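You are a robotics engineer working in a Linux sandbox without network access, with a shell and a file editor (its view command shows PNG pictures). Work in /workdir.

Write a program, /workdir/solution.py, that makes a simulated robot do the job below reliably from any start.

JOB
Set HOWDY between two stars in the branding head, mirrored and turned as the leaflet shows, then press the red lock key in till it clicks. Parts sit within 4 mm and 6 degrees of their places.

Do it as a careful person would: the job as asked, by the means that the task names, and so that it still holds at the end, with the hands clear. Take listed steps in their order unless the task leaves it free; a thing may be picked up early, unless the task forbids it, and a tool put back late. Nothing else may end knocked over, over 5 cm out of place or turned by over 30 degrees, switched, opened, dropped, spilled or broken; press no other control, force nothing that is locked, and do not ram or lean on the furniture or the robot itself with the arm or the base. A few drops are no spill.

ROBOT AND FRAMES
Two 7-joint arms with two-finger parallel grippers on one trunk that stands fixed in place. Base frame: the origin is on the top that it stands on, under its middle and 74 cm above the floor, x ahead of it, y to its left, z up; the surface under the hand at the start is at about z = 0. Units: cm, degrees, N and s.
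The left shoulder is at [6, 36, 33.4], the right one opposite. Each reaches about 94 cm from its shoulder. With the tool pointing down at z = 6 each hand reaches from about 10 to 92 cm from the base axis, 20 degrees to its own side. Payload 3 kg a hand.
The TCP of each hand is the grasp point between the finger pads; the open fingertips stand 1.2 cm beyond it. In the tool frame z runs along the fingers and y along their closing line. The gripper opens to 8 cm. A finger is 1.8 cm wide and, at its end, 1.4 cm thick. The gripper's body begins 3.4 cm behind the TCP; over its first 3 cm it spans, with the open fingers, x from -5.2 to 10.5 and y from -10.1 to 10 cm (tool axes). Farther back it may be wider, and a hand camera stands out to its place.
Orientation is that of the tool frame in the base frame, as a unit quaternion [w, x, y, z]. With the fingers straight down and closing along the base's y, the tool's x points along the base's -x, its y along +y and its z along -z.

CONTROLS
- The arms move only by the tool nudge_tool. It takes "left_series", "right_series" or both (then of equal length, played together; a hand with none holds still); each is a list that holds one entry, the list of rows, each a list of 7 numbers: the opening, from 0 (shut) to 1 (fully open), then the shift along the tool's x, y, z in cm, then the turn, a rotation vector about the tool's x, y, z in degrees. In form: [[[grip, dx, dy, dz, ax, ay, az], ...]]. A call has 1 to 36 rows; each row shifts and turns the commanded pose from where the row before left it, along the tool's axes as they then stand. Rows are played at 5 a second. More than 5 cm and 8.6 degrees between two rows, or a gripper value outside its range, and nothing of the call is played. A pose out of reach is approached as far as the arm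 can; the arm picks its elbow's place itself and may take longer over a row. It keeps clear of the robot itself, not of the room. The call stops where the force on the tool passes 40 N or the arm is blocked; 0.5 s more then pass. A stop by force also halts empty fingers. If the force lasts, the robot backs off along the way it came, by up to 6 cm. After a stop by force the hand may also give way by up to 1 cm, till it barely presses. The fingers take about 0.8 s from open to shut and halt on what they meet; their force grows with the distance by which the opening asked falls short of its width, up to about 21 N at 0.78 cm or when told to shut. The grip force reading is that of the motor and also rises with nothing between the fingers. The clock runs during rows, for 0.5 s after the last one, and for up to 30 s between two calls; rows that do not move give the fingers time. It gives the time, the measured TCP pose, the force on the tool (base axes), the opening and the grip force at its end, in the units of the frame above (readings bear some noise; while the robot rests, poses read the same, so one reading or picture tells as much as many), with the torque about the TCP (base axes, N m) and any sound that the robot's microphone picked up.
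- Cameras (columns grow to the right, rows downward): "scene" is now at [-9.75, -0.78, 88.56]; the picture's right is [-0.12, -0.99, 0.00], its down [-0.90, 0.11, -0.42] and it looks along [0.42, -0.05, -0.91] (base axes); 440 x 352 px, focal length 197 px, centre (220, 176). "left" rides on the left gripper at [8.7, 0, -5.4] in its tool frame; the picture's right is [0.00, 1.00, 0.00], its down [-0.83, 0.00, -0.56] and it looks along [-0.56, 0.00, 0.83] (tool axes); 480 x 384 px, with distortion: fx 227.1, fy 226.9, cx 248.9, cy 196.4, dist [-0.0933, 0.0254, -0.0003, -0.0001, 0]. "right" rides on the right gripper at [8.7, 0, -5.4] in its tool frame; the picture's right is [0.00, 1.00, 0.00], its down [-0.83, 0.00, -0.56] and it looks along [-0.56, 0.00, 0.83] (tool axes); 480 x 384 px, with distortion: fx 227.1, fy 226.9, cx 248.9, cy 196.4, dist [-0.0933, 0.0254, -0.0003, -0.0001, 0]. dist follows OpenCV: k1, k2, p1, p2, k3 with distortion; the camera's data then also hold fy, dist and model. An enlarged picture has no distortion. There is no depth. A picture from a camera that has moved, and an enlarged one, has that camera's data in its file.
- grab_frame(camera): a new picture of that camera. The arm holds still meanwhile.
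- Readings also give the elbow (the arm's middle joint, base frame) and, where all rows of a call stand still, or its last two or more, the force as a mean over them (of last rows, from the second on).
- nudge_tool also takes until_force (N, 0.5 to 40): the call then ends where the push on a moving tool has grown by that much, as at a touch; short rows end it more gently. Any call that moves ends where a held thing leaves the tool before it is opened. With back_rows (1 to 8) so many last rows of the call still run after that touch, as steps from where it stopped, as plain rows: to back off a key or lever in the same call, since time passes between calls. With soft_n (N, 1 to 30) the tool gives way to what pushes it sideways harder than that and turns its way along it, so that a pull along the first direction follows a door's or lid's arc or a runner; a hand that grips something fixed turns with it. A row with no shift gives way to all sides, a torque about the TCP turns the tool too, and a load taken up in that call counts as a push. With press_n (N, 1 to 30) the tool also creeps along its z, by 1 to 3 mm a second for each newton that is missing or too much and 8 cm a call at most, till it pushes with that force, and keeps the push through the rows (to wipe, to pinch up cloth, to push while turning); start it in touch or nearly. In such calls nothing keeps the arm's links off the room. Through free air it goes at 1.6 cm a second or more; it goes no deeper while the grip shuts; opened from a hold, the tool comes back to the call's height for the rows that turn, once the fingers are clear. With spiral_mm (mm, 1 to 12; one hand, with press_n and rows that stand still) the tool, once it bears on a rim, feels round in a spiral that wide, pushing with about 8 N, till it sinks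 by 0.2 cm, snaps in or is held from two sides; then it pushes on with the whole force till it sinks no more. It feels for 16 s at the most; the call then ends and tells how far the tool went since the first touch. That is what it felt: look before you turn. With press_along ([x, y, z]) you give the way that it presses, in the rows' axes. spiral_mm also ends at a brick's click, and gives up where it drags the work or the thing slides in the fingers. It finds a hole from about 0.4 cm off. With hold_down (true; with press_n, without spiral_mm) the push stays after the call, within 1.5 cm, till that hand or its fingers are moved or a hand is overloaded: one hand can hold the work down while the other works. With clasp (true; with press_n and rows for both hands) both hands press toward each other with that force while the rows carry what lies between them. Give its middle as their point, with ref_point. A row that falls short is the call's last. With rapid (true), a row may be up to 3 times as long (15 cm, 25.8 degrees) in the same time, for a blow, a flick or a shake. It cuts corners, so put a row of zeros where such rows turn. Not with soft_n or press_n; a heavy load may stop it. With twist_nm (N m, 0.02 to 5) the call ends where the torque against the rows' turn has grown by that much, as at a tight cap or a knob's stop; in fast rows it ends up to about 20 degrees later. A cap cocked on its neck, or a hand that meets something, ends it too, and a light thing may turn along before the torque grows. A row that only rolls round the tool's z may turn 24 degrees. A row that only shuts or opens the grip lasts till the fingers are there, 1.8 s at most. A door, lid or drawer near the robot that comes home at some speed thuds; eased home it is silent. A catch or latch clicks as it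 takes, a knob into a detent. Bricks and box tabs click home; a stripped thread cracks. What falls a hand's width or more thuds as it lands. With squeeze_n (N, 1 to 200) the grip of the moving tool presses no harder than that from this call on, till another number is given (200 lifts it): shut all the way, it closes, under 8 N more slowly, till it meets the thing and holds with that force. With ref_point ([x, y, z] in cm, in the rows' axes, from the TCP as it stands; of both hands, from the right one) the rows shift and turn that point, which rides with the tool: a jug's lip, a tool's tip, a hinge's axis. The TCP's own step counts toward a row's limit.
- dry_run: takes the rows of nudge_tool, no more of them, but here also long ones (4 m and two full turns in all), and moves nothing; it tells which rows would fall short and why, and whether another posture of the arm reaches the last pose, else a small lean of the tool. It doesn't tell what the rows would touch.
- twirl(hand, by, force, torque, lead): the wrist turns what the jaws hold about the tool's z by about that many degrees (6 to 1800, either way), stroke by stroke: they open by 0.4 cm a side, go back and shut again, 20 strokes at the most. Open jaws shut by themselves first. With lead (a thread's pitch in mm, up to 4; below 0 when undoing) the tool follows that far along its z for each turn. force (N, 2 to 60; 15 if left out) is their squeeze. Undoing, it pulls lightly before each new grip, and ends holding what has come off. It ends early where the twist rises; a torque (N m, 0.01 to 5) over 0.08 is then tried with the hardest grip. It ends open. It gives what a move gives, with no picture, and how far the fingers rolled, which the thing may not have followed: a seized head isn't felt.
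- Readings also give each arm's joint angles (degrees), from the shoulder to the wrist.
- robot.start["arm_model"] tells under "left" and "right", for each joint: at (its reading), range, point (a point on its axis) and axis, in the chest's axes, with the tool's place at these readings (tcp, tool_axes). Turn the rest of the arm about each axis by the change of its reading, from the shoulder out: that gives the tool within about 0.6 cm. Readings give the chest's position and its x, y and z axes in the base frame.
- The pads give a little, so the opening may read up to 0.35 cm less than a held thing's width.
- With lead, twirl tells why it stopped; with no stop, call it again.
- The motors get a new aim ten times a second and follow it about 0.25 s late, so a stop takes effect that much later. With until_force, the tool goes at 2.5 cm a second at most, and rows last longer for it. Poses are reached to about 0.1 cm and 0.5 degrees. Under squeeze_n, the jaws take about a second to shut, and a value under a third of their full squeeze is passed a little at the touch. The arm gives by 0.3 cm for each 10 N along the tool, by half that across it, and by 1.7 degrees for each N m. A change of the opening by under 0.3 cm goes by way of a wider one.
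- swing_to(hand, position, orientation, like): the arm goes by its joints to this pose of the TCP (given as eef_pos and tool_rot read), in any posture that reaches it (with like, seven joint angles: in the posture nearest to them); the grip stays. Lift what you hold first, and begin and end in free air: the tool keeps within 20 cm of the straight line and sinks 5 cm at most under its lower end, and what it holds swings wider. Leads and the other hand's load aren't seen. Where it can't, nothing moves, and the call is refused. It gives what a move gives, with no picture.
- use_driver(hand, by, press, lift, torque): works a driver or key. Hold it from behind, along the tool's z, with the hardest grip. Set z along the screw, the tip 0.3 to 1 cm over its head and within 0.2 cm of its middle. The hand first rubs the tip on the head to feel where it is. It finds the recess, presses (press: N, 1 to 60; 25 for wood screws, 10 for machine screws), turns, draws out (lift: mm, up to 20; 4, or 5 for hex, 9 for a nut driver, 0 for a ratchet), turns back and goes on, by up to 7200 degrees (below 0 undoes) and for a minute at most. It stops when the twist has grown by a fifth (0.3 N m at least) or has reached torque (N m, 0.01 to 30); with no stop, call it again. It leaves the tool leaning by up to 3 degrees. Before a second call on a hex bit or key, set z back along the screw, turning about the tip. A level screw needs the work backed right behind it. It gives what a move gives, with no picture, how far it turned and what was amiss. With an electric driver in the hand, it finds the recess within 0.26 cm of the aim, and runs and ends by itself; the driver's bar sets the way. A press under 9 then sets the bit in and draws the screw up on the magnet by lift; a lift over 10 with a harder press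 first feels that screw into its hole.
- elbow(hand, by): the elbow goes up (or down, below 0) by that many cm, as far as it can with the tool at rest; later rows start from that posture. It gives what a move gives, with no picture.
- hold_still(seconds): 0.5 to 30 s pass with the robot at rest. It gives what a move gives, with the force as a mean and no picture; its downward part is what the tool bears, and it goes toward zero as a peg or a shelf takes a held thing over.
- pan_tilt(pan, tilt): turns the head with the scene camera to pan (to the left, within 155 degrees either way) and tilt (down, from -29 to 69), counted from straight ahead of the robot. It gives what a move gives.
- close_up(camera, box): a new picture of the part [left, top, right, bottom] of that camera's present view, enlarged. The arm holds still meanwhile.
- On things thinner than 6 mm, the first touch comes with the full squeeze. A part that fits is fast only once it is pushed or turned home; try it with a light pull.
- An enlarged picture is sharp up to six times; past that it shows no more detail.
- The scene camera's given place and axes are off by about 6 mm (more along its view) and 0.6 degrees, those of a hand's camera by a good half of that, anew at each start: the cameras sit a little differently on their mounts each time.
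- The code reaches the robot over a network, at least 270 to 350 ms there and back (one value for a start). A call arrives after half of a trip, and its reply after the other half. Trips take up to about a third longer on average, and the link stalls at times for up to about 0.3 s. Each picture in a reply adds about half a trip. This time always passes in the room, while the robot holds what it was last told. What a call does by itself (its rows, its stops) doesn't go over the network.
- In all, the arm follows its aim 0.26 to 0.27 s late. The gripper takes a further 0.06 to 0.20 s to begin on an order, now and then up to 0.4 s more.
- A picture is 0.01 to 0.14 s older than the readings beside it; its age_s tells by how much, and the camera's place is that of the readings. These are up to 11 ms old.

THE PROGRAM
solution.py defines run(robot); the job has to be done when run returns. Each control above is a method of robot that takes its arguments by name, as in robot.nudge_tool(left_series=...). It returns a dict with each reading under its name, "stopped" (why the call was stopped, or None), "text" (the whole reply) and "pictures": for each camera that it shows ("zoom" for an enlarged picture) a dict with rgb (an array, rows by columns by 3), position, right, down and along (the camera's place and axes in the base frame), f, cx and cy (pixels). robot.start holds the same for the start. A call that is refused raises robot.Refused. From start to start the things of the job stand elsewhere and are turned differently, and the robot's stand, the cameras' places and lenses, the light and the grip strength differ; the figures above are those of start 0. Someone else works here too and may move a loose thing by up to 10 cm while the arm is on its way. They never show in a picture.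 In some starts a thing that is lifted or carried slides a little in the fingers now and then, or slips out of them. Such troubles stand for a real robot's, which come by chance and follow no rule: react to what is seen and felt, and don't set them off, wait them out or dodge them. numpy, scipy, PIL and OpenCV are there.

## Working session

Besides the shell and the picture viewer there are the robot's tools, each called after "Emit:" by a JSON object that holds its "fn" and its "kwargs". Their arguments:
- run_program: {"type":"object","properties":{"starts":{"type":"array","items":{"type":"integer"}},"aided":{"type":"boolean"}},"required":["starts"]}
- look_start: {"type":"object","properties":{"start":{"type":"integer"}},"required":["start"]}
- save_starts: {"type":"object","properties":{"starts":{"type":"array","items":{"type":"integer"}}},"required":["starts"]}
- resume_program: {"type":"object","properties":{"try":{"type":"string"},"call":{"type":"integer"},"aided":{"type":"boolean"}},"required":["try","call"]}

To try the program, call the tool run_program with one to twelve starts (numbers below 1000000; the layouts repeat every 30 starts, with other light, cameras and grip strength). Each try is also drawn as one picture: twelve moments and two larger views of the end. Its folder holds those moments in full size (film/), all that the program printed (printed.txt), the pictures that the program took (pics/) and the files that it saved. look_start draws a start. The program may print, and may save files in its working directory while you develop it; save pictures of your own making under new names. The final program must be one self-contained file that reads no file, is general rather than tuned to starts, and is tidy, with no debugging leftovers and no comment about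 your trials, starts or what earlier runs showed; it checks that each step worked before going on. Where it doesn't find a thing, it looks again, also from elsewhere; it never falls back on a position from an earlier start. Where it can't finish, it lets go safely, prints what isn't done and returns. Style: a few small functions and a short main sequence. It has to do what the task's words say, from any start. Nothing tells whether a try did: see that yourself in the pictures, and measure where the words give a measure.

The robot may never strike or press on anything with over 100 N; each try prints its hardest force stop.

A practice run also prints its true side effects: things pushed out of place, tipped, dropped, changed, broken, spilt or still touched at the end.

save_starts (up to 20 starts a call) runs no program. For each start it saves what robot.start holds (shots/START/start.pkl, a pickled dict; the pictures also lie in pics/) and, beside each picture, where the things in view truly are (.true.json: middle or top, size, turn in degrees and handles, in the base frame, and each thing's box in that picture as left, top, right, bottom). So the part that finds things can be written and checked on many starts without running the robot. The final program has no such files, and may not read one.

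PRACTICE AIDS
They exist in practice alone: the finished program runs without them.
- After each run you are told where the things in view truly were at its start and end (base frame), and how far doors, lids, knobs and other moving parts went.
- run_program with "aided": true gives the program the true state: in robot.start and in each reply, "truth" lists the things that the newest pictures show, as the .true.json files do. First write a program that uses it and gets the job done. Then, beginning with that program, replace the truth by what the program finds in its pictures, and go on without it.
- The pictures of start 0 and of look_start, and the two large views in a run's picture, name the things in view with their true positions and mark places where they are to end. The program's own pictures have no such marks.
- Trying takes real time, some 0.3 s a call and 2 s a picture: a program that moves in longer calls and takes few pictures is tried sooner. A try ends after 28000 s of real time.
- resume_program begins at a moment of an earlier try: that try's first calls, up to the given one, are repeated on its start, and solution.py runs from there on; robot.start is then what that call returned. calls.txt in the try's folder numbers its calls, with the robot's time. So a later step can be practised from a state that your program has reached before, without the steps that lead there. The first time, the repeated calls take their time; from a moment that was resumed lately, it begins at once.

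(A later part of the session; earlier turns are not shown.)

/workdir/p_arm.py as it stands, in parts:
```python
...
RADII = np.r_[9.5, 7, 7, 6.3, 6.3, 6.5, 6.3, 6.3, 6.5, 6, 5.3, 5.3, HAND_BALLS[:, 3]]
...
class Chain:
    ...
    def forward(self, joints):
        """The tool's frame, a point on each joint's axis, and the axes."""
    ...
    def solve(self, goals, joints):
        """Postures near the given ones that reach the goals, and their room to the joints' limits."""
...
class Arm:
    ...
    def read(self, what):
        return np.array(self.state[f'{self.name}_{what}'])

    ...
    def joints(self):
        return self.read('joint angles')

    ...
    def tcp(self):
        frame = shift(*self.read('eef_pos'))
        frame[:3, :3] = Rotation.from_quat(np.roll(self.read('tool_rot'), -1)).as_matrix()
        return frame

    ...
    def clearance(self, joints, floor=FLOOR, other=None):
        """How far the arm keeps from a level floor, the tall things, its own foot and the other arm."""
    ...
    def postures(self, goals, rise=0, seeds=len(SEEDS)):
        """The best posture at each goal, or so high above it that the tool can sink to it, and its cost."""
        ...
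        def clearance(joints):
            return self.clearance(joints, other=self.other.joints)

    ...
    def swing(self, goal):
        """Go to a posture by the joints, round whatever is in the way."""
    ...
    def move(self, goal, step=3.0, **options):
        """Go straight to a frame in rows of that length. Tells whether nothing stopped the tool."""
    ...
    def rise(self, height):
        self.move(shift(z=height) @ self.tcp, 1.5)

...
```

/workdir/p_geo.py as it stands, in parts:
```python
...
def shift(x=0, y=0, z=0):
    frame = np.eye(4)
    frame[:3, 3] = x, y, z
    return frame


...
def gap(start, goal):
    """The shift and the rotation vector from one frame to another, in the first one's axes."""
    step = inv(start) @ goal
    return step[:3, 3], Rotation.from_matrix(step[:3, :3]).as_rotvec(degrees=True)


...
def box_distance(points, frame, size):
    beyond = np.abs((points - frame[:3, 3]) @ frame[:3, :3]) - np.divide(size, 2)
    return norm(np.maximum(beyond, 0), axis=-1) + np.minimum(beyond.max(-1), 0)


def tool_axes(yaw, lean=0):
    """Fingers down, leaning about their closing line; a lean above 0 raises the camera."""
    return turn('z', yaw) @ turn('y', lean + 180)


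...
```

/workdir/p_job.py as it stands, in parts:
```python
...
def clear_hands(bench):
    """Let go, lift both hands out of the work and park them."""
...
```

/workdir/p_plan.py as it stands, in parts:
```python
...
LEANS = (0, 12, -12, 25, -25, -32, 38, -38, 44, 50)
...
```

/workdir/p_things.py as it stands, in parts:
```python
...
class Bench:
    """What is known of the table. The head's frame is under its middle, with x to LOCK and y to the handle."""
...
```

```bash
cd /workdir && ls runs/017_start118 && head -c 1500 runs/017_start118/calls.txt; echo; grep -n -i -B2 -m3 'refus' runs/017_start118/calls.txt | cut -c1-400; sed -n 1,30p runs/017_start118/log.txt | cut -c1-260
```

```text
calls.txt
film
film.png
keep.pkl
log.txt
pics
printed.txt
sheet0.jpg
sheet1.jpg
sheet2.jpg
sheet3.jpg
solution.py
1 2.6 s nudge_tool
2 5.6 s nudge_tool
3 8.2 s swing_to
4 10.9 s swing_to
5 13.2 s swing_to
6 15.9 s swing_to
7 18.4 s swing_to
8 20.8 s swing_to
9 23.2 s swing_to
10 24.6 s nudge_tool
11 25.0 s close_up
12 25.6 s close_up
13 27.8 s swing_to
14 29.1 s nudge_tool
15 29.5 s close_up
16 30.1 s close_up
17 32.0 s swing_to
18 33.3 s nudge_tool
19 33.7 s close_up
20 34.3 s close_up
21 36.9 s swing_to
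22 39.4 s swing_to
23 41.8 s swing_to
24 44.4 s swing_to
25 46.9 s swing_to
26 48.2 s nudge_tool
27 48.6 s close_up
28 49.1 s close_up
29 52.0 s swing_to
30 54.1 s nudge_tool
31 54.4 s close_up
32 55.0 s close_up
33 56.9 s swing_to
34 58.2 s nudge_tool
35 58.6 s close_up
36 59.2 s close_up
37 68.2 s swing_to
38 71.8 s swing_to
39 72.2 s close_up
40 75.7 s swing_to
41 78.7 s swing_to
42 81.9 s swing_to
43 82.2 s close_up
44 84.3 s swing_to
45 84.7 s close_up
46 86.8 s swing_to
47 87.2 s close_up
48 89.2 s swing_to
49 89.6 s close_up
50 94.7 s swing_to
51 97.5 s swing_to
52 100.2 s swing_to
53 102.7 s swing_to
54 105.2 s swing_to
55 107.7 s swing_to
56 108.1 s close_up
57 110.1 s swing_to
58 112.0 s swing_to
59 112.3 s close_up
60 114.5 s swing_to
61 114.9 s close_up
62 117.4 s swing_to
63 117.7 s close_up
64 121.2 s swing_to
65 124.5 s swing_to
66 127.7 s swing_to
67 128.1 s close_up
68 144.6 s swing_to
69 146.7 s swing_to
70 147.1 s close_up
71 149.8 s swing_to
72 150.2 s close_up
73 156.3 s swing_to
74 159.0 s swing_to
75 162.4 s swing_to
76 162.8 s close_up
77 166.5 s swing_to
78 169.
   89 cal [ 0.4  -0.19  0.55 -0.15 -0.01 -0.03 -0.26  0.52 -0.05] [0.85 0.83 0.86 0.81 0.86]
  128 cal [ 0.21  0.27  0.01 -0.22 -0.34 -0.04 -0.03 -0.11 -0.3 ] [0.85 0.87 0.86 0.84 0.86]
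  150    best_fit 2 72 key s 0.99 [ 37.73 -11.74   1.7 ] [0. 0. 1.] -107 #4
  170    best_fit 2 8 L s 0.20 [37.13 62.07  1.15] [0. 0. 1.] 62 #5
  170    best_fit 2 1 L s 0.20 [36.92 62.15  1.15] [0. 0. 1.] 57 #6
  178    best_fit 3 8 L s 0.21 [36.93 61.47  1.95] [0. 0. 1.] -172 #7
  178    best_fit 3 1 L s 0.21 [36.94 61.46  1.95] [0. 0. 1.] -172 #8
  190    best_fit 4 8 L s 0.22 [37.25 62.11  1.8 ] [-0.  1.  0.] -55 #9
  190    best_fit 4 1 L s 0.22 [37.18 62.07  1.8 ] [-0.  1.  0.] -55 #10
  190    best_fit 4 54 star s 0.15 [37.02 61.43  1.8 ] [0. 1. 0.] 172 #11
  202 SETBACK swing_to was refused: it found no way there; nothing moved
  262    swing off by 22 [ 30.   2.  25. 136.   6.  55.  21.] [ 52.   2.   4. 136.   7.  55.  21.]
  265    head_in s 0.84 [-0.01  0.    0.  ] [ 0.  0. -0.] #12
  265    is_seated s 0.30 [ 0.31 -0.16 -0.66] [ 0.   0.  -0.4] #13
  286    best_fit 2 72 key s 0.97 [ 37.84 -11.77   1.7 ] [0. 0. 1.] 73 #14
  313    best_fit 2 8 L s 0.19 [37.32 61.67  1.95] [0. 0. 1.] 76 #15
  313    best_fit 2 1 L s 0.19 [37.32 61.67  1.95] [0. 0. 1.] 77 #16
  320    best_fit 3 8 L s 0.22 [36.94 61.46  1.95] [0. 0. 1.] -171 #17
  320    best_fit 3 1 L s 0.22 [36.93 61.45  1.95] [0. 0. 1.] -172 #18
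  331    best_fit 4 8 L s 0.23 [37.11 62.27  1.8 ] [-0.  1.  0.] -28 #19
  331    best_fit 4 1 L s 0.24 [37.1  62.26  1.8 ] [-0.  1.  0.] -27 #20
  331    best_fit 4 54 star s 0.15 [36.91 61.42  1.88] [-1.  0.  0.] 83 #21
  348    best_fit 2 8 L s 0.48 [28.22 13.17  1.4 ] [1. 0. 0.] 176 #22
  348    best_fit 2 1 L s 0.46 [28.21 13.16  1.4 ] [1. 0. 0.] 175 #23
  366    best_fit 3 8 L s 0.51 [28.4 13.2  1.4] [1. 0. 0.] 178 #24
  366    best_fit 3 1 L s 0.52 [28.39 13.2   1.4 ] [1. 0. 0.] 178 #25
  371    best_fit 4 8 L s 0.39 [28.63 13.31  1.15] [0. 0. 1.] -155 #26
  371    best_fit 4 1 L s 0.44 [27.95 12.97  1.15] [0. 0. 1.] -153 #27
  384    best_fit 5 8 L s 0.43 [28.65 13.31  1.15] [0. 0. 1.] -155 #28
  384    best_fit 5 1 L s 0.43 [28.66 13.31  1.15] [0. 0. 1.] -155 #29
```

```bash
cd /workdir && sed -n 1,200p runs/017_start136/log.txt | cut -c1-220 | grep -n -B12 -m2 'stopped short'
```

```text
22-  264    relocate s 1.11 [ 0.01 -0.    0.  ] [ 0.   0.  -0.1] #17
23-  269    relocate s 1.04 [-0.06 -0.01  0.  ] [0.  0.  0.2] #18
24-  276      grip 1.96
25-  284    head_in s 0.84 [ 0.06 -0.07  0.  ] [ 0.   0.  -0.3] #19
26-  284    in_hand s 0.97 [-0.2  -0.03  0.05] [ 0.  -0.9  0. ] #20
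27-  293    in_hand s 0.91 [-0.09  0.   -0.12] [ 0.  -0.9 -0. ] #21
28-  301      move right {'until_force': 8} step 0.2 left [-0.04 -0.   -0.05] F [-0.7  0.2 -1. ] None 
29-  306      move right {'until_force': 2.5} step 0.06 left [-0.    0.14  0.06] F [ 0.1 -0.7  0.7] stopped in row 18 (right hand): the forc 
30-  309    is_seated s 1.18 [ 0.06 -0.03  0.06] [0.  0.  0.1] #22
31-  315    best_fit 2 1 D s 1.03 [19.55 21.28  1.15] [0. 0. 1.] -153 #23
32-  315 PLAN D right cost 1.8 last True [32.02 11.19  2.75] lean -0 grip [0.4  0.   1.33] [ 44.  30.  33. 119. -26.  39.  67.]
33-  324    relocate s 1.11 [-0.05 -0.04  0.  ] [ 0.  0. -0.] #24
34:  329 SETBACK the right hand stopped short
35-  388    head_in s 0.82 [-0.05 -0.03  0.  ] [ 0.   0.  -0.1] #25
36-  388    is_seated s 0.66 [-0.03  0.04  0.03] [0.  0.  0.4] #26
37-  388    is_seated s 0.76 [ 0.01 -0.03  0.03] [0.  0.  0.7] #27
38-  388    is_seated s 0.25 [-0.38 -0.2   0.27] [ 0.   0.  -0.6] #28
39-  411    best_fit 2 72 key s 1.06 [ 38.43 -11.08   2.5 ] [0. 0. 1.] -65 #29
40-  411 parts [('W', 18.9, 10.9, 1), ('L', 32.8, 29.3, 1), ('O', 46.1, -15.1, 1), ('A', 37.6, 36.6, 1), ('D', 19.8, 21.4, 1), ('star', 15.4, 44.1, 1), ('H', 41.5, 34.2, 1), ('E', 41.5, 27.2, 1), ('key', 38.4, -11.1, 1)] se
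41-  421    best_fit 2 1 D s 1.03 [19.55 21.3   1.15] [0. 0. 1.] -152 #30
42-  421 PLAN D right cost 1.9 last True [31.98 11.15  2.75] lean -0 grip [0.4  0.   1.33] [ 44.  30.  33. 119. -26.  39.  66.]
43-  431    relocate s 1.11 [-0.05 -0.01  0.  ] [ 0.   0.  -0.3] #31
44:  436 SETBACK the right hand stopped short
```

```bash
cd /workdir && awk '$2>315 && $2<335' runs/017_start136/calls.txt; echo; awk '$2>185 && $2<215' runs/017_start118/calls.txt; echo;  awk '$2>835 && $2<860' runs/017_start135/calls.txt; grep -B6 -m2 SETBACK runs/017_start135/log.txt | cut -c1-250; echo; awk '$2>985 && $2<1005' runs/017_start104/calls.txt; grep -B8 -m4 SETBACK runs/017_start104/log.txt | cut -c1-250; cat dev_truth.py
```

```text
151 315.2 s swing_to
152 315.5 s close_up
153 319.5 s swing_to
154 322.7 s swing_to
155 323.9 s nudge_tool
156 324.2 s close_up
157 325.6 s nudge_tool
158 326.7 s nudge_tool
159 327.7 s nudge_tool
160 328.8 s nudge_tool
161 330.4 s nudge_tool
162 333.4 s swing_to

84 187.1 s swing_to
85 190.1 s swing_to
86 190.4 s close_up
87 199.4 s swing_to
88 202.2 s swing_to
89 202.6 s close_up
90 204.9 s nudge_tool
91 206.8 s swing_to
92 210.3 s swing_to
93 214.2 s swing_to

379 838.2 s nudge_tool
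380 842.7 s nudge_tool
381 844.2 s nudge_tool
382 846.9 s nudge_tool
383 847.2 s close_up
384 850.2 s swing_to
385 850.6 s close_up
386 853.5 s swing_to
387 856.4 s swing_to
388 858.5 s swing_to
  189    best_fit 2 72 key s 1.03 [ 37.37 -16.62   2.5 ] [0. 0. 1.] -41 #8
  201    best_fit 2 8 D s 0.98 [43.97 29.28  1.  ] [-0.  1.  0.] 83 #9
  201    best_fit 2 1 D s 0.98 [43.97 29.28  1.  ] [-0.  1.  0.] 83 #10
  201 parts [('O', 35.2, -23.0, 1), ('star', 19.8, 39.0, 1), ('star', 19.6, 18.9, 1), ('A', 37.6, 35.6, 1), ('L', 30.5, 30.8, 1), ('Y', 21.3, 8.9, 1), ('W', 30.9, -3.9, 1), ('H', 50.3, 25.5, 1), ('E', 37.7, 25.5, 1), ('key', 37.4, -16.6, 1), ('D', 44
  209    best_fit 2 5 star s 0.80 [19.76 38.77  1.15] [0. 0. 1.] -37 #11
  209 PLAN star right cost 3.3 last False [ 18.   -13.75   1.15] lean 44 grip [ 0.85 -0.    1.16] [52. 53. 28. 85. 34. 39. 78.]
  233 SETBACK swing_to was refused: it found no way there; nothing moved
--
  826    head_in s 0.79 [0.07 0.02 0.  ] [0.  0.  0.1] #65
  826    in_hand s 0.97 [ 0.13 -0.07 -0.05] [-0.   0.8  0. ] #66
  832    in_hand s 0.99 [ 0.08  0.03 -0.04] [ 0.  -0.5 -0. ] #67
  838      move right {'until_force': 8} step 0.2 left [0.03 0.02 0.04] F [ 2.2 -1.2  0.2] None 
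  843      move right {'until_force': 2.5} step 0.06 left [-0.02  0.05  0.01] F [ 0.2 -0.7  0.4] stopped in row 18 (right hand): the forc 
  847    is_seated s 1.13 [-0.13  0.04  0.16] [ 0.   0.  -0.3] #68
  850 SETBACK swing_to was refused: it found no way there; nothing moved

444 987.4 s swing_to
445 990.1 s swing_to
446 992.3 s swing_to
447 994.6 s swing_to
448 996.8 s swing_to
449 997.1 s close_up
450 1001.4 s nudge_tool
451 1003.2 s swing_to
  331    relocate s 1.05 [ 0.01 -0.    0.  ] [ 0.   0.  -0.4] #31
  337      grip 1.94
  341    head_in s 0.76 [0.07 0.02 0.  ] [ 0.   0.  -0.1] #32
  341    in_hand s 0.87 [ 0.    0.06 -0.03] [-0. -4. -0.] #33
  346    in_hand s 1.00 [ 0.08  0.04 -0.13] [0.  3.5 0. ] #34
  357      move left {'until_force': 8} step 0.2 left [-0.01 -0.01  0.01] F [-0.2  0.2 -0.7] None 
  359      move left {'until_force': 2.5} step 0.06 left [-0.01  0.65 -0.06] F [ 0.6 -1.1 -0.3] stopped in row 9 (left hand): the force  
  363    is_seated s 1.12 [-0.04  0.02  0.01] [ 0.   0.  -0.2] #35
  363 SETBACK the D was not found
--
  476    best_fit 3 54 D s 0.22 [36.97 56.4   1.8 ] [0. 1. 0.] 154 #45
  488    best_fit 2 8 L s 0.58 [24.78 22.97  0.6 ] [-1.  0.  0.] 14 #46
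  488    best_fit 2 1 L s 0.57 [24.78 22.97  0.6 ] [-1.  0.  0.] 14 #47
  504    best_fit 3 8 L s 0.64 [24.81 23.09  0.6 ] [-1.  0.  0.] 13 #48
  504    best_fit 3 1 L s 0.67 [24.81 23.09  0.6 ] [-1.  0.  0.] 13 #49
  510    best_fit 4 8 L s 0.65 [24.83 23.12  0.6 ] [-1.  0.  0.] 14 #50
  510    best_fit 4 1 L s 0.70 [24.82 23.12  0.6 ] [-1.  0.  0.] 14 #51
  510 parts [('star', 47.3, 26.0, 1), ('L', 30.4, 20.4, 1), ('W', 41.8, -11.7, 1), ('H', 13.8, 5.9, 1), ('A', 37.7, 25.7, 1), ('E', 37.6, 15.5, 1), ('O', 49.7, -20.0, 1), ('key', 29.6, -12.3, 0), ('L', 24.8, 23.1, 0)] seated 2 head [32.49  0.49] -89.
  510 SETBACK the D was not found
--
  621    best_fit 3 54 D s 0.22 [36.94 56.38  1.8 ] [0. 1. 0.] 152 #61
  633    best_fit 2 8 L s 0.59 [24.78 22.99  0.6 ] [-1.  0.  0.] 14 #62
  633    best_fit 2 1 L s 0.61 [24.78 22.99  0.6 ] [-1.  0.  0.] 14 #63
  648    best_fit 3 8 L s 0.67 [24.82 23.09  0.6 ] [-1.  0.  0.] 14 #64
  648    best_fit 3 1 L s 0.64 [24.82 23.1   0.6 ] [-1.  0.  0.] 13 #65
  654    best_fit 4 8 L s 0.73 [24.82 23.14  0.6 ] [-1.  0.  0.] 14 #66
  654    best_fit 4 1 L s 0.72 [24.82 23.15  0.6 ] [-1.  0.  0.] 14 #67
  654 parts [('W', 41.8, -11.7, 1), ('star', 47.2, 26.0, 1), ('A', 37.7, 25.7, 1), ('H', 13.7, 5.8, 1), ('L', 30.4, 20.4, 1), ('O', 49.7, -20.0, 1), ('E', 37.7, 15.2, 1), ('key', 29.6, -12.3, 0), ('L', 24.8, 23.1, 0)] seated 2 head [32.47  0.49] -89.
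  654 SETBACK the D was not found
--
  931 PLAN D right cost 4.1 last False [ 35.   -42.75   1.25] lean -32 grip [-1.27 -0.    0.65] [  -6.    5.   -4.  151.  140.    9. -149.]
  942    relocate s 0.76 [ 0.   -0.03  0.12] [0.1 0.  0. ] #96
  947    relocate s 0.68 [ 0.   -0.02 -0.16] [-0.1  0.   0. ] #97
  953      grip 1.93
  970      move right {'until_force': 2.5} step 0.2 left [ 0.02  0.08 -0.6 ] F [0.3 0.  0.1] stopped in row 15 (right hand): the forc 
  997    best_fit 2 1 D s 0.69 [ 35.29 -42.89   1.15] [-0.  0.  1.] 179 #98
  997    best_fit 2 8 L s 0.51 [ 35.44 -42.89   1.15] [0. 0. 1.] -179 #99
  997    best_fit 2 1 L s 0.51 [ 35.44 -42.88   1.15] [0. 0. 1.] 180 #100
  997 SETBACK swing_to was refused: it found no way there; nothing moved

# ---- dev only
np.set_printoptions(precision=2,suppress=True,linewidth=170)
def kind_of(t):
    n=t['name']
    return 'star' if n=='star type' else 'key' if n=='lock key' else n[7].upper() if n.endswith(' type') else None
def truth_bench(bench,T,rng=np.random.default_rng(0)):
    m=np.ones(MAP_SHAPE,'u1'); m[[0,-1]]=0; m[:,[0,-1]]=0; bench.loose=[]
    for t in T:
        F=shift(*t['centre'][:2])@turn('z',t['yaw']); k=kind_of(t)
        c=(apply(F,np.array([(1,1,0),(1,-1,0),(-1,-1,0),(-1,1,0)])*t['size']/2)[:,:2]-MAP_CORNER)*MAP_SCALE
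        if t['name']=='branding head': bench.head=F@shift(0,-7.6)
        cv2.fillPoly(m,[np.round(c[:,::-1]).astype('i4')],0)
        if 'leaflet' in t['name']: bench.walls.append((F@shift(0,-9.65)@turn('x',-27)@shift(0,5,15),(46,14,34)))
        if k:
            p=Part(k,shift(z=t['centre'][2])@F)
            if t['tilt']:
                h=t['foot_top_z'][1]-t['foot_top_z'][0]
                p.frame=p.frame@(turn('x',90*rng.choice([-1,1])) if abs(h-2)<0.04 else turn('y',90*rng.choice([-1,1])))
                p.frame[2,3]=p.span(p.frame[2,:3])/2
            bench.loose.append(p)
    bench.centre_line=bench.head[1,3]
    for s in(-1,1): cv2.circle(m,(int((36*s+66)*4),12),40,0,-1)
    bench.clutter=cv2.distanceTransform(m,cv2.DIST_L2,5)/MAP_SCALE
    bench.walls+=[(shift(50,bench.head[1,3]+s,13),(40,40,26)) for s in(-80,80)]
def yaw_of(f): return bearing(f[:,0])
```

```bash
cd /workdir && awk '$2>205 && $2<240' runs/017_start135/calls.txt; sed -n 1,200p runs/017_start135/log.txt | grep -A12 -m1 SETBACK | cut -c1-200;  grep PLAN runs/017_start135/log.txt | cut -c1-200; cat runs/017_start135/printed.txt | head -5; cat t_plan.py
```

```text
88 206.0 s swing_to
89 206.4 s close_up
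90 208.9 s swing_to
91 209.2 s close_up
92 221.1 s swing_to
93 224.0 s swing_to
94 227.4 s swing_to
95 230.6 s swing_to
96 233.4 s swing_to
97 237.2 s swing_to
98 239.3 s swing_to
  233 SETBACK swing_to was refused: it found no way there; nothing moved
  294    head_in s 0.85 [ 0.05 -0.22  0.  ] [0.  0.  0.2] #12
  294    is_seated s 0.20 [ 0.25 -0.18 -0.46] [ 0.   0.  -0.9] #13
  323    best_fit 2 72 key s 0.22 [37.06 60.77  1.5 ] [-1.  0.  0.] 86 #14
  332    best_fit 3 72 key s 0.19 [37.23 61.26  2.5 ] [0. 0. 1.] -44 #15
  342    best_fit 4 72 key s 0.20 [37.63 60.94  1.5 ] [-1.  0.  0.] 152 #16
  342    best_fit 4 54 key s 0.19 [37.63 61.    1.5 ] [-1.  0.  0.] 156 #17
  363    best_fit 2 72 key s 1.03 [ 37.4  -16.63   2.5 ] [0. 0. 1.] 139 #18
  375    best_fit 2 8 D s 0.98 [43.97 29.29  1.  ] [-0.  1.  0.] 83 #19
  375    best_fit 2 1 D s 0.98 [43.97 29.29  1.  ] [-0.  1.  0.] 83 #20
  375 parts [('star', 19.7, 18.8, 1), ('L', 30.5, 30.7, 1), ('A', 37.6, 35.6, 1), ('star', 20.1, 38.9, 1), ('Y', 21.5, 8.7, 1), ('O', 35.2, -23.0, 1), ('W', 31.0, -3.9, 1), ('H', 50.3, 25.4, 1), ('E',
  382    best_fit 2 5 star s 0.80 [19.6  18.62  1.15] [0. 0. 1.] -148 #21
  382 PLAN star right cost 2.2 last True [32.18 17.61  2.75] lean -0 grip [-0.   -0.    1.33] [ 42.  26.  34. 124. -25.  36.  61.]
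  209 PLAN star right cost 3.3 last False [ 18.   -13.75   1.15] lean 44 grip [ 0.85 -0.    1.16] [52. 53. 28. 85. 34. 39. 78.]
  382 PLAN star right cost 2.2 last True [32.18 17.61  2.75] lean -0 grip [-0.   -0.    1.33] [ 42.  26.  34. 124. -25.  36.  61.]
  452 PLAN Y right cost 2.0 last True [31.99 15.82  2.75] lean -0 grip [0.4  0.   1.33] [  30.   15.   39.  142.  -20.   28. -188.]
  513 PLAN D left cost 1.5 last False [46.   48.25  1.  ] lean -0 grip [-0.    0.73  0.  ] [ 10.   1.  -0. 159.  -0.  20.   3.]
  583 PLAN D left cost 2.4 last False [18.   -2.75  1.28] lean 50 grip [-0.    0.98  0.54] [-31.  28.   7. 116.  12.  83.  14.]
  631 PLAN D left cost 2.7 last True [31.84 14.31  2.75] lean -0 grip [0.4  0.   1.33] [ 73.   3.   0. 155.  -0.  22. -62.]
  682 PLAN W right cost 3.0 last True [31.64 12.32  2.75] lean -0 grip [-0.   -0.    1.33] [ 52.   2.   0. 155.   0.  22. -32.]
  753 PLAN O right cost 2.1 last True [31.42 10.18  2.75] lean -12 grip [ 0.66 -0.    1.49] [  22.   -7.    1.  162.    2.   37. -176.]
  804 PLAN H right cost 1.8 last True [31.23  8.36  2.75] lean -12 grip [-0.66  0.    1.49] [59. 47. -5. 83. -7. 41. 46.]
  999 PLAN star right cost 3.2 last False [18.   -2.75  1.15] lean -25 grip [ 0.52 -0.    1.15] [ 45.  59.  42.  81. -15.  42. -65.]
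 1160 PLAN star right cost 3.3 last False [18.   -2.75  1.15] lean -32 grip [ 0.65 -0.    1.62] [ 40.  60.  46.  84. -12.  39. -70.]
 1319 PLAN star right cost 3.2 last False [19.   -8.75  1.15] lean -25 grip [ 0.52 -0.    1.15] [ 45.  58.  42.  81. -15.  42. -65.]
 1480 PLAN star right cost 3.2 last False [19.   -8.75  1.15] lean -25 grip [0.52 0.   1.15] [ 45.  58.  42.  81. -15.  42. -65.]
 1647 PLAN star right cost 3.2 last False [19.   -8.75  1.15] lean -25 grip [ 0.52 -0.    1.15] [ 45.  59.  42.  81. -15.  42. -65.]
 1809 PLAN star right cost 3.3 last False [18.    1.25  1.15] lean -25 grip [ 0.52 -0.    1.15] [ 45.  59.  42.  81. -15.  42. -65.]
 1971 PLAN star right cost 3.2 last False [19.   -8.75  1.15] lean -25 grip [0.52 0.   1.15] [ 45.  58.  42.  81. -15.  42. -65.]
 2132 PLAN star right cost 3.3 last False [18.   -2.75  1.15] lean -32 grip [ 0.65 -0.    1.62] [ 40.  60.  46.  84. -12.  39. -70.]
 2288 PLAN star right cost 3.2 last False [18.   -2.75  1.15] lean -25 grip [ 0.52 -0.    1.15] [ 45.  59.  42.  81. -15.  42. -65.]
 2450 PLAN star right cost 3.3 last False [19.   -8.75  1.15] lean -25 grip [0.52 0.   1.15] [ 45.  59.  42.  81. -15.  42. -65.]
Looking again, since swing_to was refused: it found no way there; nothing moved
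Looking again, since swing_to was refused: it found no way there; nothing moved
Looking again, since swing_to was refused: it found no way there; nothing moved
Looking again, since swing_to was refused: it found no way there; nothing moved
Looking again, since swing_to was refused: it found no way there; nothing moved
import sys,os; PARK=float(os.environ.get("PARK",90))
exec(''.join(open(f).read() for f in('p_geo.py','p_arm.py','p_things.py','p_see.py','p_plan.py','dev_truth.py')))
import pickle,time
class R: pass
L=pickle.load(open('layouts.pkl','rb'))
for k in (map(int,sys.argv[1:]) if sys.argv[1:] else range(30)):
    r=R(); r.start=pickle.load(open(f'shots/{k}/start.pkl','rb')); b=Bench(r); truth_bench(b,L[k]); t0=time.time(); out=[]
    for kind in ORDER:
        p=next(p for p in b.loose if p.kind==kind); o=kind+('*' if p.frame[2,2]<.5 else '')+':'
        for i in range(4):
            try: w,n=next_carry(b,p)
            except Setback: w=None
            if not w: o+='FAIL(%.0f,%.0f)'%tuple(p.frame[:2,3]); break
            lean=np.degrees(np.arcsin((p.frame@w.grip)[2,0]))
            o+='%s%s%.1f%s%s '%('~' if np.abs(w.grip[:3,1]).max()<.99 else '',w.arm.name[0],w.cost,'' if abs(lean)<1 else '/%d'%round(lean),'!' if max(abs(w.above_start[4]),abs(w.above_goal[4]))>100 else '')
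            p.frame=settled(p,w.goal)
            if n==1: break
        b.loose.remove(p); b.seated.append(kind); out.append(o)
    print(k,'%.0fs'%(time.time()-t0),''.join(out),flush=True)
```

View /workdir/runs/017_start104/sheet0.jpg

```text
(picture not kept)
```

```bash
cd /workdir && cat > exp3.py <<'E'
np.set_printoptions(precision=1,suppress=True,linewidth=170)
def run(robot):
    b=Bench(robot); L,R=b.arms
    b.walls[1:] = [(shift(70, 0, 13), (56, 200, 26))]
    clear_hands(b)
    def parts(arm):
        balls=arm.chain.balls(arm.joints[None])[0]; th=arm.other.chain.balls(arm.other.joints[None])[0]
        d=norm(balls[5:,None]-th[None],axis=-1)-RADII[5:,None]-RADII[None]; i,j=np.unravel_index(d.argmin(),d.shape)
        w=box_distance(balls[5:],*b.walls[0])-RADII[5:]
        o=norm(balls[9:,None]-balls[None,:6],axis=-1)-RADII[9:,None]-RADII[None,:6]; k,l=np.unravel_index(o.argmin(),o.shape)
        return 'other %.1f(%d,%d) pole %.1f(%d) own %.1f(%d,%d)'%(d.min(),i+5,j,w.min(),w.argmin()+5,o.min(),k+9,l)
    for q in ([44,30,33,119,-26,39,67],[52,53,28,85,34,39,78],[45,58,42,81,-15,42,-65]):
        q=np.array(q,float); print('goal',q,R.chain.forward(q[None])[0][0][:3,3],R.clearance(q[None]))
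        try: R.swing(q)
        except Setback as e: print('  ',e)
        print('  at',R.joints,parts(R))
        goal=shift(z=-5)@R.chain.forward(q[None])[0][0]
        way,tw=gap(R.tcp,goal)
        d=robot.dry_run(right_series=[[[1,*way,*tw]]]); print('  DRY',d['text'][:600],[k for k in d])
        if norm(way)<7:
            R.move(goal); print('  MOVE',R.state['text'][:300].replace('\n','|'),R.joints,parts(R),R.tcp[:3,3]-goal[:3,3])
            R.rise(6)
        try: R.swing(R.home)
        except Setback as e: print('  ',e)
E
cat > mk3.sh <<'E'
cd /workdir; cat p_geo.py p_arm.py p_things.py p_see.py p_fit.py p_survey.py p_plan.py p_look.py p_job.py $1 > solution.py
E
sh mk3.sh exp3.py
```

```text
(no output)
```

Emit:
{"fn": "run_program", "kwargs": {"starts": [135]}}

```text
start 135: the program ran to its end; ended at 70 s after 28 calls; force stops 0; side effects: none; picture: runs/018_start135/film.png
truly, at the start (base frame, cm): branding head middle [39.1, 10.5, 1.4], turned -95.0 degrees; star type middle [19.5, 18.5, 1.2], turned -148.0 degrees; letter d type middle [43.8, 29.2, 1.0], turned 84.0 degrees; letter w type middle [30.9, -4.1, 1.2], turned 85.0 degrees; letter o type middle [35.2, -23.1, 2.0], turned 17.0 degrees; letter h type middle [50.3, 25.5, 1.2], turned -164.0 degrees; letter a type middle [37.6, 35.7, 2.0], turned -90.0 degrees; howdy hat brand leaflet middle [64.1, 9.8, 13.3], turned -89.0 degrees; type board middle [34.0, 30.5, 0.4], turned -90.0 degrees; type board middle [38.7, -17.8, 0.4], turned -105.0 degrees; bead board middle [34.0, 64.0, 0.8], turned -90.0 degrees; sample hat pin middle [51.5, 75.5, 11.5], turned -90.0 degrees
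truly, at the end (base frame, cm): branding head middle [39.1, 10.5, 1.4], turned -95.0 degrees; star type middle [19.5, 18.5, 1.2], turned -148.0 degrees; letter d type middle [43.8, 29.2, 1.0], turned 84.0 degrees; letter w type middle [30.9, -4.1, 1.2], turned 85.0 degrees; letter o type middle [35.2, -23.1, 2.0], turned 17.0 degrees; letter h type middle [50.3, 25.5, 1.2], turned -164.0 degrees; star type middle [19.6, 38.7, 1.2], turned -37.0 degrees
goal [ 44.  30.  33. 119. -26.  39.  67.] [19.2 20.6 10.8] [2.1]
  at [ 44.9  29.7  32.1 119.  -25.4  38.9  66.5] other 2.2(15,2) pole 2.1(10) own 23.7(9,5)
  DRY right hand would fall short: row 1 (row 1: the arm would meet the robot's body; short by 4.8 cm and 0.0 degrees; no clear posture reaches the last pose from here; it does with the tool turned by [-7.0, 13.0, 0.0] degrees about the base axes) ['stopped', 'text', 'right hand would fall short', 'pictures']
  MOVE time: 29.1|left_eef_pos: [-1.83, 80.89, 48.13]|left_tool_rot: [-0.055, 0.764, -0.64, -0.065]|left_wrist_force: [0.0, 0.1, -1.2]|left_wrist_torque: [0.0, 0.0, -0.01]|left_gripper_width: 8.01|left_grasp_force: 0.0|left_joint angles: [-101.7, -25.0, 1.5, 124.9, 0.8, 70.3, -0.4]|left_elbow: [7.22, 30.42 [ 44.9  29.9  32.  119.  -25.5  38.8  66.5] other 2.3(15,2) pole 2.1(10) own 23.7(9,5) [0.1 0.  4.9]
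goal [52. 53. 28. 85. 34. 39. 78.] [19.7 38.2 10.9] [0.5]
   swing_to was refused: it found no way there; nothing moved
  at [ 10.8  16.4  48.7 108.6  30.7  83.5  76.7] other 12.0(18,5) pole 13.4(6) own 29.4(9,5)
  DRY right hand would fall short: row 1 (row 1: the arm would meet the robot's body; short by 3.4 cm and 2.0 degrees; no clear posture reaches the last pose from here) ['stopped', 'text', 'right hand would fall short', 'pictures']
goal [ 45.  58.  42.  81. -15.  42. -65.] [19.7 39.1 12.4] [0.3]
   swing_to was refused: it found no way there; nothing moved
  at [  2.1   9.6  59.7  83.  -11.7  30.  -38.5] other 17.1(10,7) pole 12.3(9) own 31.2(9,5)
  DRY right hand would fall short: row 1 (row 1: the arm would meet the robot's body; short by 2.7 cm and 3.0 degrees; no clear posture reaches the last pose from here) ['stopped', 'text', 'right hand would fall short', 'pictures']
```

```bash
cd /workdir && cat > exp3.py <<'E'
import pickle,time
def run(robot):
    b=Bench(robot); L,R=b.arms; rng=np.random.default_rng(); D=[]
    b.walls[1:] = [(shift(70, 0, 13), (56, 200, 26))]
    clear_hands(b); t0=time.time()
    for arm in (R,L):
        n=0
        while n<60:
            tool=shift(rng.uniform(14,34),rng.uniform(-55,55),rng.uniform(9,22))@tool_axes(rng.uniform(0,360),rng.choice(LEANS))
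            q,c=arm.postures(tool[None]); q=q[0]
            if not np.isfinite(c[0]) or arm.clearance(q[None],-9)[0]>9: continue
            n+=1
            try: arm.swing(q)
            except Setback as e:
                D.append(('refused',arm.name,q,arm.other.joints,str(e),arm.joints)); continue
            D.append(('ok',arm.name,arm.joints,arm.other.joints,'',q))
            dirs=rng.normal(size=(12,3))*(1,1,.4); dirs/=norm(dirs,axis=1,keepdims=True)
            qq,room=arm.chain.solve(np.array([shift(*6*d)@tool for d in dirs]),np.tile(arm.joints,(12,1)))
            cl=np.where(room>3,arm.clearance(qq,-9),99); d=dirs[cl.argmin()]
            goal=shift(*12*d)@arm.tcp; goal[2,3]=max(goal[2,3],6); home=arm.tcp
            way,tw=gap(arm.tcp,goal)
            txt=robot.dry_run(**{arm.name+'_series':[[[1,*way/8,*tw/8]]*8]})['text']
            arm.move(goal,1.5,until_force=15)
            D.append(('end',arm.name,arm.joints,arm.other.joints,txt,norm(arm.tcp[:3,3]-goal[:3,3]),arm.state['stopped']))
            arm.move(home)
            pickle.dump(D,open('probe.pkl','wb'))
    print(len(D),time.time()-t0)
E
sh mk3.sh exp3.py
```

```text
(no output)
```

Emit:
{"fn": "run_program", "kwargs": {"starts": [0,1,2,5]}}

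```text
start 0: the program ran to its end; ended at 1562 s after 590 calls; force stops 0; side effects: none; picture: runs/019_start0/film.png
truly, at the start (base frame, cm): branding head middle [39.6, -2.0, 1.4], turned -90.0 degrees; star type middle [21.0, 1.4, 1.2], turned -24.0 degrees; letter y type middle [48.1, -14.7, 1.2], turned 34.0 degrees; letter w type middle [37.5, -20.9, 2.0], turned -34.0 degrees; letter o type middle [46.4, -20.3, 1.2], turned 174.0 degrees; star type middle [18.9, 20.8, 1.2], turned -105.0 degrees; howdy hat brand leaflet middle [64.4, 3.4, 13.3], turned -90.0 degrees; type board middle [31.4, -25.6, 0.4], turned -95.0 degrees; type board middle [32.8, 19.7, 0.4], turned -102.0 degrees
truly, at the end (base frame, cm): branding head middle [39.6, -2.0, 1.4], turned -90.0 degrees; star type middle [21.0, 1.4, 1.2], turned -24.0 degrees; letter y type middle [48.1, -14.7, 1.2], turned 34.0 degrees; star type middle [18.9, 20.8, 1.2], turned -105.0 degrees; type board middle [31.4, -25.6, 0.4], turned -95.0 degrees
221 830.5130450725555

start 1: the program ran to its end; ended at 954 s after 357 calls; force stops 0; side effects: none; picture: runs/019_start1/film.png
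truly, at the start (base frame, cm): branding head middle [39.3, -2.0, 1.4], turned -95.0 degrees; letter o type middle [34.0, -37.9, 1.0], turned 113.0 degrees; letter h type middle [45.0, 16.8, 1.2], turned -49.0 degrees; howdy hat brand leaflet middle [64.0, -4.5, 13.3], turned -90.0 degrees; type board middle [27.9, -28.0, 0.4], turned -74.0 degrees; type board middle [32.4, 19.3, 0.4], turned -89.0 degrees
truly, at the end (base frame, cm): branding head middle [34.8, -6.5, 1.3], turned -88.0 degrees; letter y type middle [27.6, -26.7, 2.0], turned -30.0 degrees; letter w type middle [26.2, -32.2, 2.0], turned -152.0 degrees; letter o type middle [34.0, -37.9, 1.0], turned 113.0 degrees; letter h type middle [45.0, 16.8, 1.2], turned -49.0 degrees; lock key middle [22.4, -27.9, 2.5], turned 5.0 degrees; type board middle [27.9, -28.0, 0.4], turned -74.0 degrees; howdy hat brand leaflet middle [64.0, -4.5, 13.3], turned -90.0 degrees; type board middle [32.4, 19.3, 0.4], turned -89.0 degrees
178 537.081253528595

start 2: the program ran to its end; ended at 1575 s after 636 calls; force stops 0; side effects: none; picture: runs/019_start2/film.png
truly, at the start (base frame, cm): branding head middle [33.8, -8.6, 1.4], turned 2.0 degrees; star type middle [17.4, -3.4, 1.2], turned 174.0 degrees; letter y type middle [32.7, -40.9, 1.2], turned -175.0 degrees; letter o type middle [46.0, -36.7, 1.2], turned -156.0 degrees; letter h type middle [42.9, 5.4, 1.2], turned -134.0 degrees; lock key middle [31.7, -30.5, 2.5], turned 78.0 degrees; howdy hat brand leaflet middle [59.9, 2.4, 13.3], turned -83.0 degrees; type board middle [34.0, -29.5, 0.4], turned -90.0 degrees; letter e type middle [40.5, 13.8, 2.0], turned -93.0 degrees
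truly, at the end (base frame, cm): branding head middle [33.8, -8.6, 1.4], turned 2.0 degrees; letter o type middle [46.0, -36.7, 1.2], turned -156.0 degrees; letter h type middle [42.9, 5.4, 1.2], turned -134.0 degrees; type board middle [34.0, -29.5, 0.4], turned -90.0 degrees; letter e type middle [40.5, 13.8, 2.0], turned -93.0 degrees; type board middle [37.2, 19.2, 0.4], turned -93.0 degrees; howdy hat brand leaflet middle [59.9, 2.4, 13.3], turned -83.0 degrees; letter a type middle [41.1, 24.2, 2.0], turned -93.0 degrees
224 828.9475545883179

start 5: the program ran to its end; ended at 1557 s after 604 calls; force stops 2, the hardest at 54 N; side effects: none; picture: runs/019_start5/film.png
truly, at the start (base frame, cm): branding head middle [25.5, 0.9, 1.4], turned 88.0 degrees; letter d type middle [51.7, -10.1, 1.2], turned 110.0 degrees; letter w type middle [48.0, 6.8, 1.2], turned -80.0 degrees; letter o type middle [42.0, -34.1, 2.0], turned 30.0 degrees; letter h type middle [39.5, -1.3, 1.2], turned -2.0 degrees; lock key middle [41.8, -20.2, 2.5], turned 153.0 degrees; howdy hat brand leaflet middle [64.9, -1.8, 13.3], turned -89.0 degrees; type board middle [45.2, -27.0, 0.4], turned -90.0 degrees; type board middle [34.0, 20.5, 0.4], turned -90.0 degrees
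truly, at the end (base frame, cm): branding head middle [25.5, 0.9, 1.4], turned 88.0 degrees; letter d type middle [51.7, -10.1, 1.2], turned 110.0 degrees; letter w type middle [48.0, 6.8, 1.2], turned -80.0 degrees; letter h type middle [39.5, -1.3, 1.2], turned -2.0 degrees; lock key middle [41.8, -20.2, 2.5], turned 153.0 degrees; type board middle [34.0, 20.5, 0.4], turned -90.0 degrees; type board middle [45.2, -27.0, 0.4], turned -90.0 degrees
219 827.0141985416412
```

```bash
cd /workdir && cat > t_probe.py <<'E'
exec(open('t_lib.py').read().split('def tiles')[0])
import re,collections
r=NS(start=pickle.load(open('shots/0/start.pkl','rb'))); b=Bench(r); A={a.name:a for a in b.arms}
D=[d for f in glob.glob('runs/019*/probe.pkl') for d in pickle.load(open(f,'rb'))]
def parts(name,q,o):
    arm=A[name]; balls=arm.chain.balls(q[None])[0]; th=arm.other.chain.balls(o[None])[0]
    d=norm(balls[5:,None]-th[None],axis=-1)-RADII[5:,None]-RADII[None]; i,j=np.unravel_index(d.argmin(),d.shape)
    w=box_distance(balls[5:],*b.walls[0])-RADII[5:]
    o=norm(balls[9:,None]-balls[None,:6],axis=-1)-RADII[9:,None]-RADII[None,:6]; k,l=np.unravel_index(o.argmin(),o.shape)
    return 'other %.1f(%d,%d) pole %.1f(%d) own %.1f(%d,%d) room %.0f'%(d.min(),i+5,j,w.min(),w.argmin()+5,o.min(),k+9,l,arm.chain.room(q))
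def why(t): 
    m=re.search(r'\(row \d+: ([^;]*)',t); return m[1] if m else t[:40]
if __name__=='__main__':
  print(collections.Counter((d[0],why(d[4])) for d in D))
  for d in D:
    if d[0]=='refused': print('REF',d[1][0],parts(*d[1:4]),d[2].round(),d[4][:20])
E
python3 t_probe.py | cut -c1-700
```

```text
Counter({('ok', ''): 362, ('end', 'every row is in reach'): 304, ('refused', 'swing_to was refused: it found no way th'): 35, ('end', "the arm would meet the robot's body"): 29, ('end', 'the arm would meet the other arm'): 26, ('refused', 'no free way for the left arm'): 14, ('refused', 'no free way for the right arm'): 7, ('refused', 'stopped (left hand): the force on the to'): 2, ('end', 'the arm is stretched'): 2, ('end', 'joint 4, 5 at its end (1 is at the shoulder)'): 1})
REF r other 1.2(12,4) pole 1.3(6) own 35.2(9,5) room 26 [62. 65. 22. 48. 33. 55. 93.] swing_to was refused
REF r other 32.8(6,6) pole 2.2(6) own 3.2(22,4) room 12 [ 120.   32. -112.  162. -146.  -18. -158.] no free way for the 
REF r other 35.2(18,2) pole 14.6(12) own 16.8(11,3) room 19 [  3.  12.  39. 155. 100.  38.  19.] no free way for the 
REF r other 11.5(18,2) pole 1.3(10) own 22.6(9,5) room 31 [ 37.  19.  39. 143.  53.   7.  83.] swing_to was refused
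REF r other 22.3(15,2) pole 6.5(6) own 17.6(9,5) room 30 [ 68.  14. -12. 144. -19.  13.  57.] no free way for the 
REF r other 9.0(12,1) pole 2.6(6) own 26.9(9,5) room 54 [  61.   27.    9.  117.   16.   63. -155.] no free way for the 
REF r other 24.0(10,5) pole 7.3(9) own 18.5(9,5) room 18 [  57.    5.   -1.  145.   -4.   42. -191.] no free way for the 
REF r other 1.4(22,4) pole 6.3(6) own 28.9(9,5) room 34 [  43.   42.   39.   93.  -27.   88. -175.] swing_to was refused
REF r other 1.8(10,4) pole 1.8(6) own 33.5(9,5) room 33 [  59.   65.   33.   39.  -30.   81. -104.] swing_to was refused
REF l other 54.0(5,5) pole 24.1(5) own 1.8(15,1) room 11 [ -61.    6.   -2.  163. -149.  -20. -154.] swing_to was refused
REF l other 27.6(22,5) pole 9.4(22) own 17.7(11,3) room 14 [ 72.  -1. -23. 156. -78.  13. 105.] swing_to was refused
REF l other 0.9(22,3) pole 8.1(7) own 30.7(9,5) room 57 [ 38.  42.  46.  99. -21.  97.  18.] swing_to was refused
REF l other 0.7(15,1) pole 11.6(7) own 27.9(9,5) room 18 [ 36.  61.  50. 102.  18.  -1. 101.] swing_to was refused
REF l other 0.5(21,3) pole 3.1(7) own 30.6(9,5) room 17 [ 53.  34.  27. 104. -36.  49. 102.] swing_to was refused
REF l other 2.2(15,3) pole 8.7(7) own 32.6(9,5) room 13 [  39.   48.   45.   89.  -34.   47. -196.] swing_to was refused
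REF l other 35.1(7,5) pole 11.2(7) own 5.2(22,3) room 7 [  74.   41.  -98.  167. -104.   -6.   -8.] swing_to was refused
REF l other 19.8(12,3) pole 8.8(7) own 24.2(9,5) room 56 [ 45.  15.  11. 118.  20.  63.  44.] stopped (left hand):
REF l other 29.6(22,5) pole 9.8(18) own 13.3(9,3) room 11 [ 55. -17.  -0. 163.  -0.  35.  29.] stopped (left hand):
REF l other 0.2(22,3) pole 0.7(7) own 34.7(9,5) room 34 [  65.   65.   15.   66.  -32.   14. -161.] swing_to was refused
REF l other 1.3(21,3) pole 1.9(7) own 30.9(9,5) room 42 [ 58.  33.  19. 105. -51.  32.  77.] swing_to was refused
REF l other 3.2(22,3) pole 3.8(7) own 34.5(9,5) room 33 [ 56.  66.  30.  66. -24.  25. -15.] swing_to was refused
REF r other 0.3(22,4) pole 2.4(6) own 30.0(9,5) room 53 [ 56.  46.  25.  80. -47.  68. -62.] swing_to was refused
REF r other 3.1(10,4) pole 6.7(6) own 31.6(9,5) room 48 [ 45.  51.  40.  77. -21.  60. -74.] swing_to was refused
REF r other 37.9(17,0) pole 6.7(15) own 2.0(9,3) room 10 [ -57.   13.   85.  164. -120.  -11.   52.] swing_to was refused
REF r other 17.6(15,2) pole 2.6(9) own 20.1(9,5) room 34 [ 67.  12.   0. 140.  -0.  28. -12.] swing_to was refused
REF r other 0.4(10,5) pole 5.6(6) own 32.1(9,5) room 49 [ 46.  50.  42.  73. -20.  69. -91.] swing_to was refused
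REF r other 2.2(12,2) pole 1.8(6) own 25.1(9,5) room 41 [  60.   38.   12.  111.  -34.    8. -154.] swing_to was refused
REF r other 0.7(22,4) pole 4.8(6) own 27.1(9,5) room 61 [ 48.  38.  31.  97. -51.  81. -36.] swing_to was refused
REF l other 2.8(19,3) pole 1.8(7) own 26.5(9,5) room 68 [ 63.  28.  15. 106.  26.  42. -92.] swing_to was refused
REF l other 2.7(12,1) pole 2.2(7) own 28.1(9,5) room 32 [ 58.  36.  15. 114. -26.  -1.   9.] swing_to was refused
REF l other 25.4(18,2) pole 3.3(15) own 8.1(11,4) room 9 [ -42.   25.   95.  165.  -57.   30. -200.] swing_to was refused
REF l other 3.6(22,3) pole 4.7(7) own 34.9(9,5) room 14 [  51.   56.   36.   67.  -41.   97. -195.] swing_to was refused
REF l other 2.0(17,1) pole 5.1(7) own 24.4(9,5) room 23 [ 46.  42.  38. 113.  37.   5.  96.] swing_to was refused
REF l other 0.9(22,3) pole 5.5(7) own 30.6(9,5) room 65 [ 44.  34.  36. 105. -39.  72. -25.] swing_to was refused
REF l other 1.6(12,1) pole 6.5(7) own 31.3(9,5) room 52 [ 44.  47.  38.  95. -22.  54.  67.] swing_to was refused
REF l other 1.1(21,3) pole 4.6(7) own 33.5(9,5) room 24 [  47.   43.   41.   82.  -32.  104. -185.] swing_to was refused
REF l other 0.4(21,3) pole 1.5(7) own 34.9(9,5) room 38 [ 60.  61.  29.  60. -29.  53.   5.] swing_to was refused
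REF r other 52.7(5,5) pole 22.7(5) own 10.6(18,2) room 15 [ -29.    2.   -8.  155. -148.  -18.   98.] no free way for the 
REF r other 61.4(5,5) pole 28.5(5) own 0.3(9,3) room 6 [-158.   86.  110.  168.  -69.   90. -200.] swing_to was refused
REF r other 0.6(12,4) pole 11.0(6) own 28.5(9,5) room 15 [  32.   46.   49.   94.  -32.   34. -194.] swing_to was refused
REF r other 40.2(18,2) pole 12.7(12) own 4.0(22,3) room 13 [ -59.   46.   63.  159. -151.    4. -119.] no free way for the 
REF l other 6.2(18,3) pole 5.4(7) own 34.7(9,5) room 39 [ 51.  60.  35.  60. -23.  77.  43.] swing_to was refused
REF l other 52.0(5,5) pole 22.0(5) own 5.1(18,2) room 6 [-43.  -3.   8. 168.  21.  64.   6.] no free way for the 
REF l other 48.1(15,0) pole 19.5(15) own 7.9(11,4) room 6 [-108.   28.  125.  168.  -28.   59. -163.] no free way for the 
REF l other 30.4(12,2) pole 5.9(22) own 8.0(11,3) room 6 [112. -19. -67. 166. -99.  26. 113.] swing_to was refused
REF l other 6.6(19,3) pole 3.5(7) own 28.0(9,5) room 66 [  55.   33.   16.   97.   30.   52. -103.] swing_to was refused
REF l other 4.1(15,3) pole 7.1(7) own 28.0(9,5) room 53 [ 43.  21.  31. 121. -55.  32. -96.] no free way for the 
REF l other 29.4(17,0) pole 9.8(8) own 11.3(9,4) room 18 [  36.   -0.   21.  156.   60.   45. -144.] no free way for the 
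REF l other 16.9(18,2) pole 5.7(8) own 20.1(9,5) room 11 [ 69.   7.  -4. 140.   1.  33. 108.] no free way for the 
REF l other 31.2(22,5) pole 13.0(7) own 16.6(9,3) room 15 [ 61.   1. -14. 159. -35.  39. -28.] no free way for the 
REF l other 51.7(5,5) pole 21.7(5) own 12.8(18,2) room 17 [-36.  -5.   5. 157.  12.  65.   9.] no free way for the 
REF l other 6.2(12,3) pole 2.3(8) own 23.3(9,5) room 50 [ 68.  12.   7. 124.  12.  50.  56.] no free way for the 
REF l other 4.0(22,3) pole 6.3(7) own 33.0(9,5) room 46 [ 47.  53.  36.  83. -23.  62.  53.] no free way for the 
REF l other 0.5(12,3) pole 5.7(8) own 27.6(9,5) room 53 [ 49.  21.  28. 119. -36.  20.  37.] no free way for the 
REF l other 4.3(22,3) pole 7.8(7) own 32.3(9,5) room 15 [  38.   40.   44.   93.  -38.   84. -194.] no free way for the 
REF l other 58.0(5,5) pole 27.1(5) own 7.6(11,4) room 7 [-154.   43.  107.  167.  -54.   59.   25.] no free way for the 
REF l other 9.4(17,1) pole 2.5(7) own 32.9(9,5) room 44 [  61.   55.   10.   65.   18.   80. -131.] no free way for the 
REF l other 0.2(12,1) pole 6.7(7) own 33.7(9,5) room 30 [ 49.  69.  42.  72. -17.  24. -45.] no free way for the 
```

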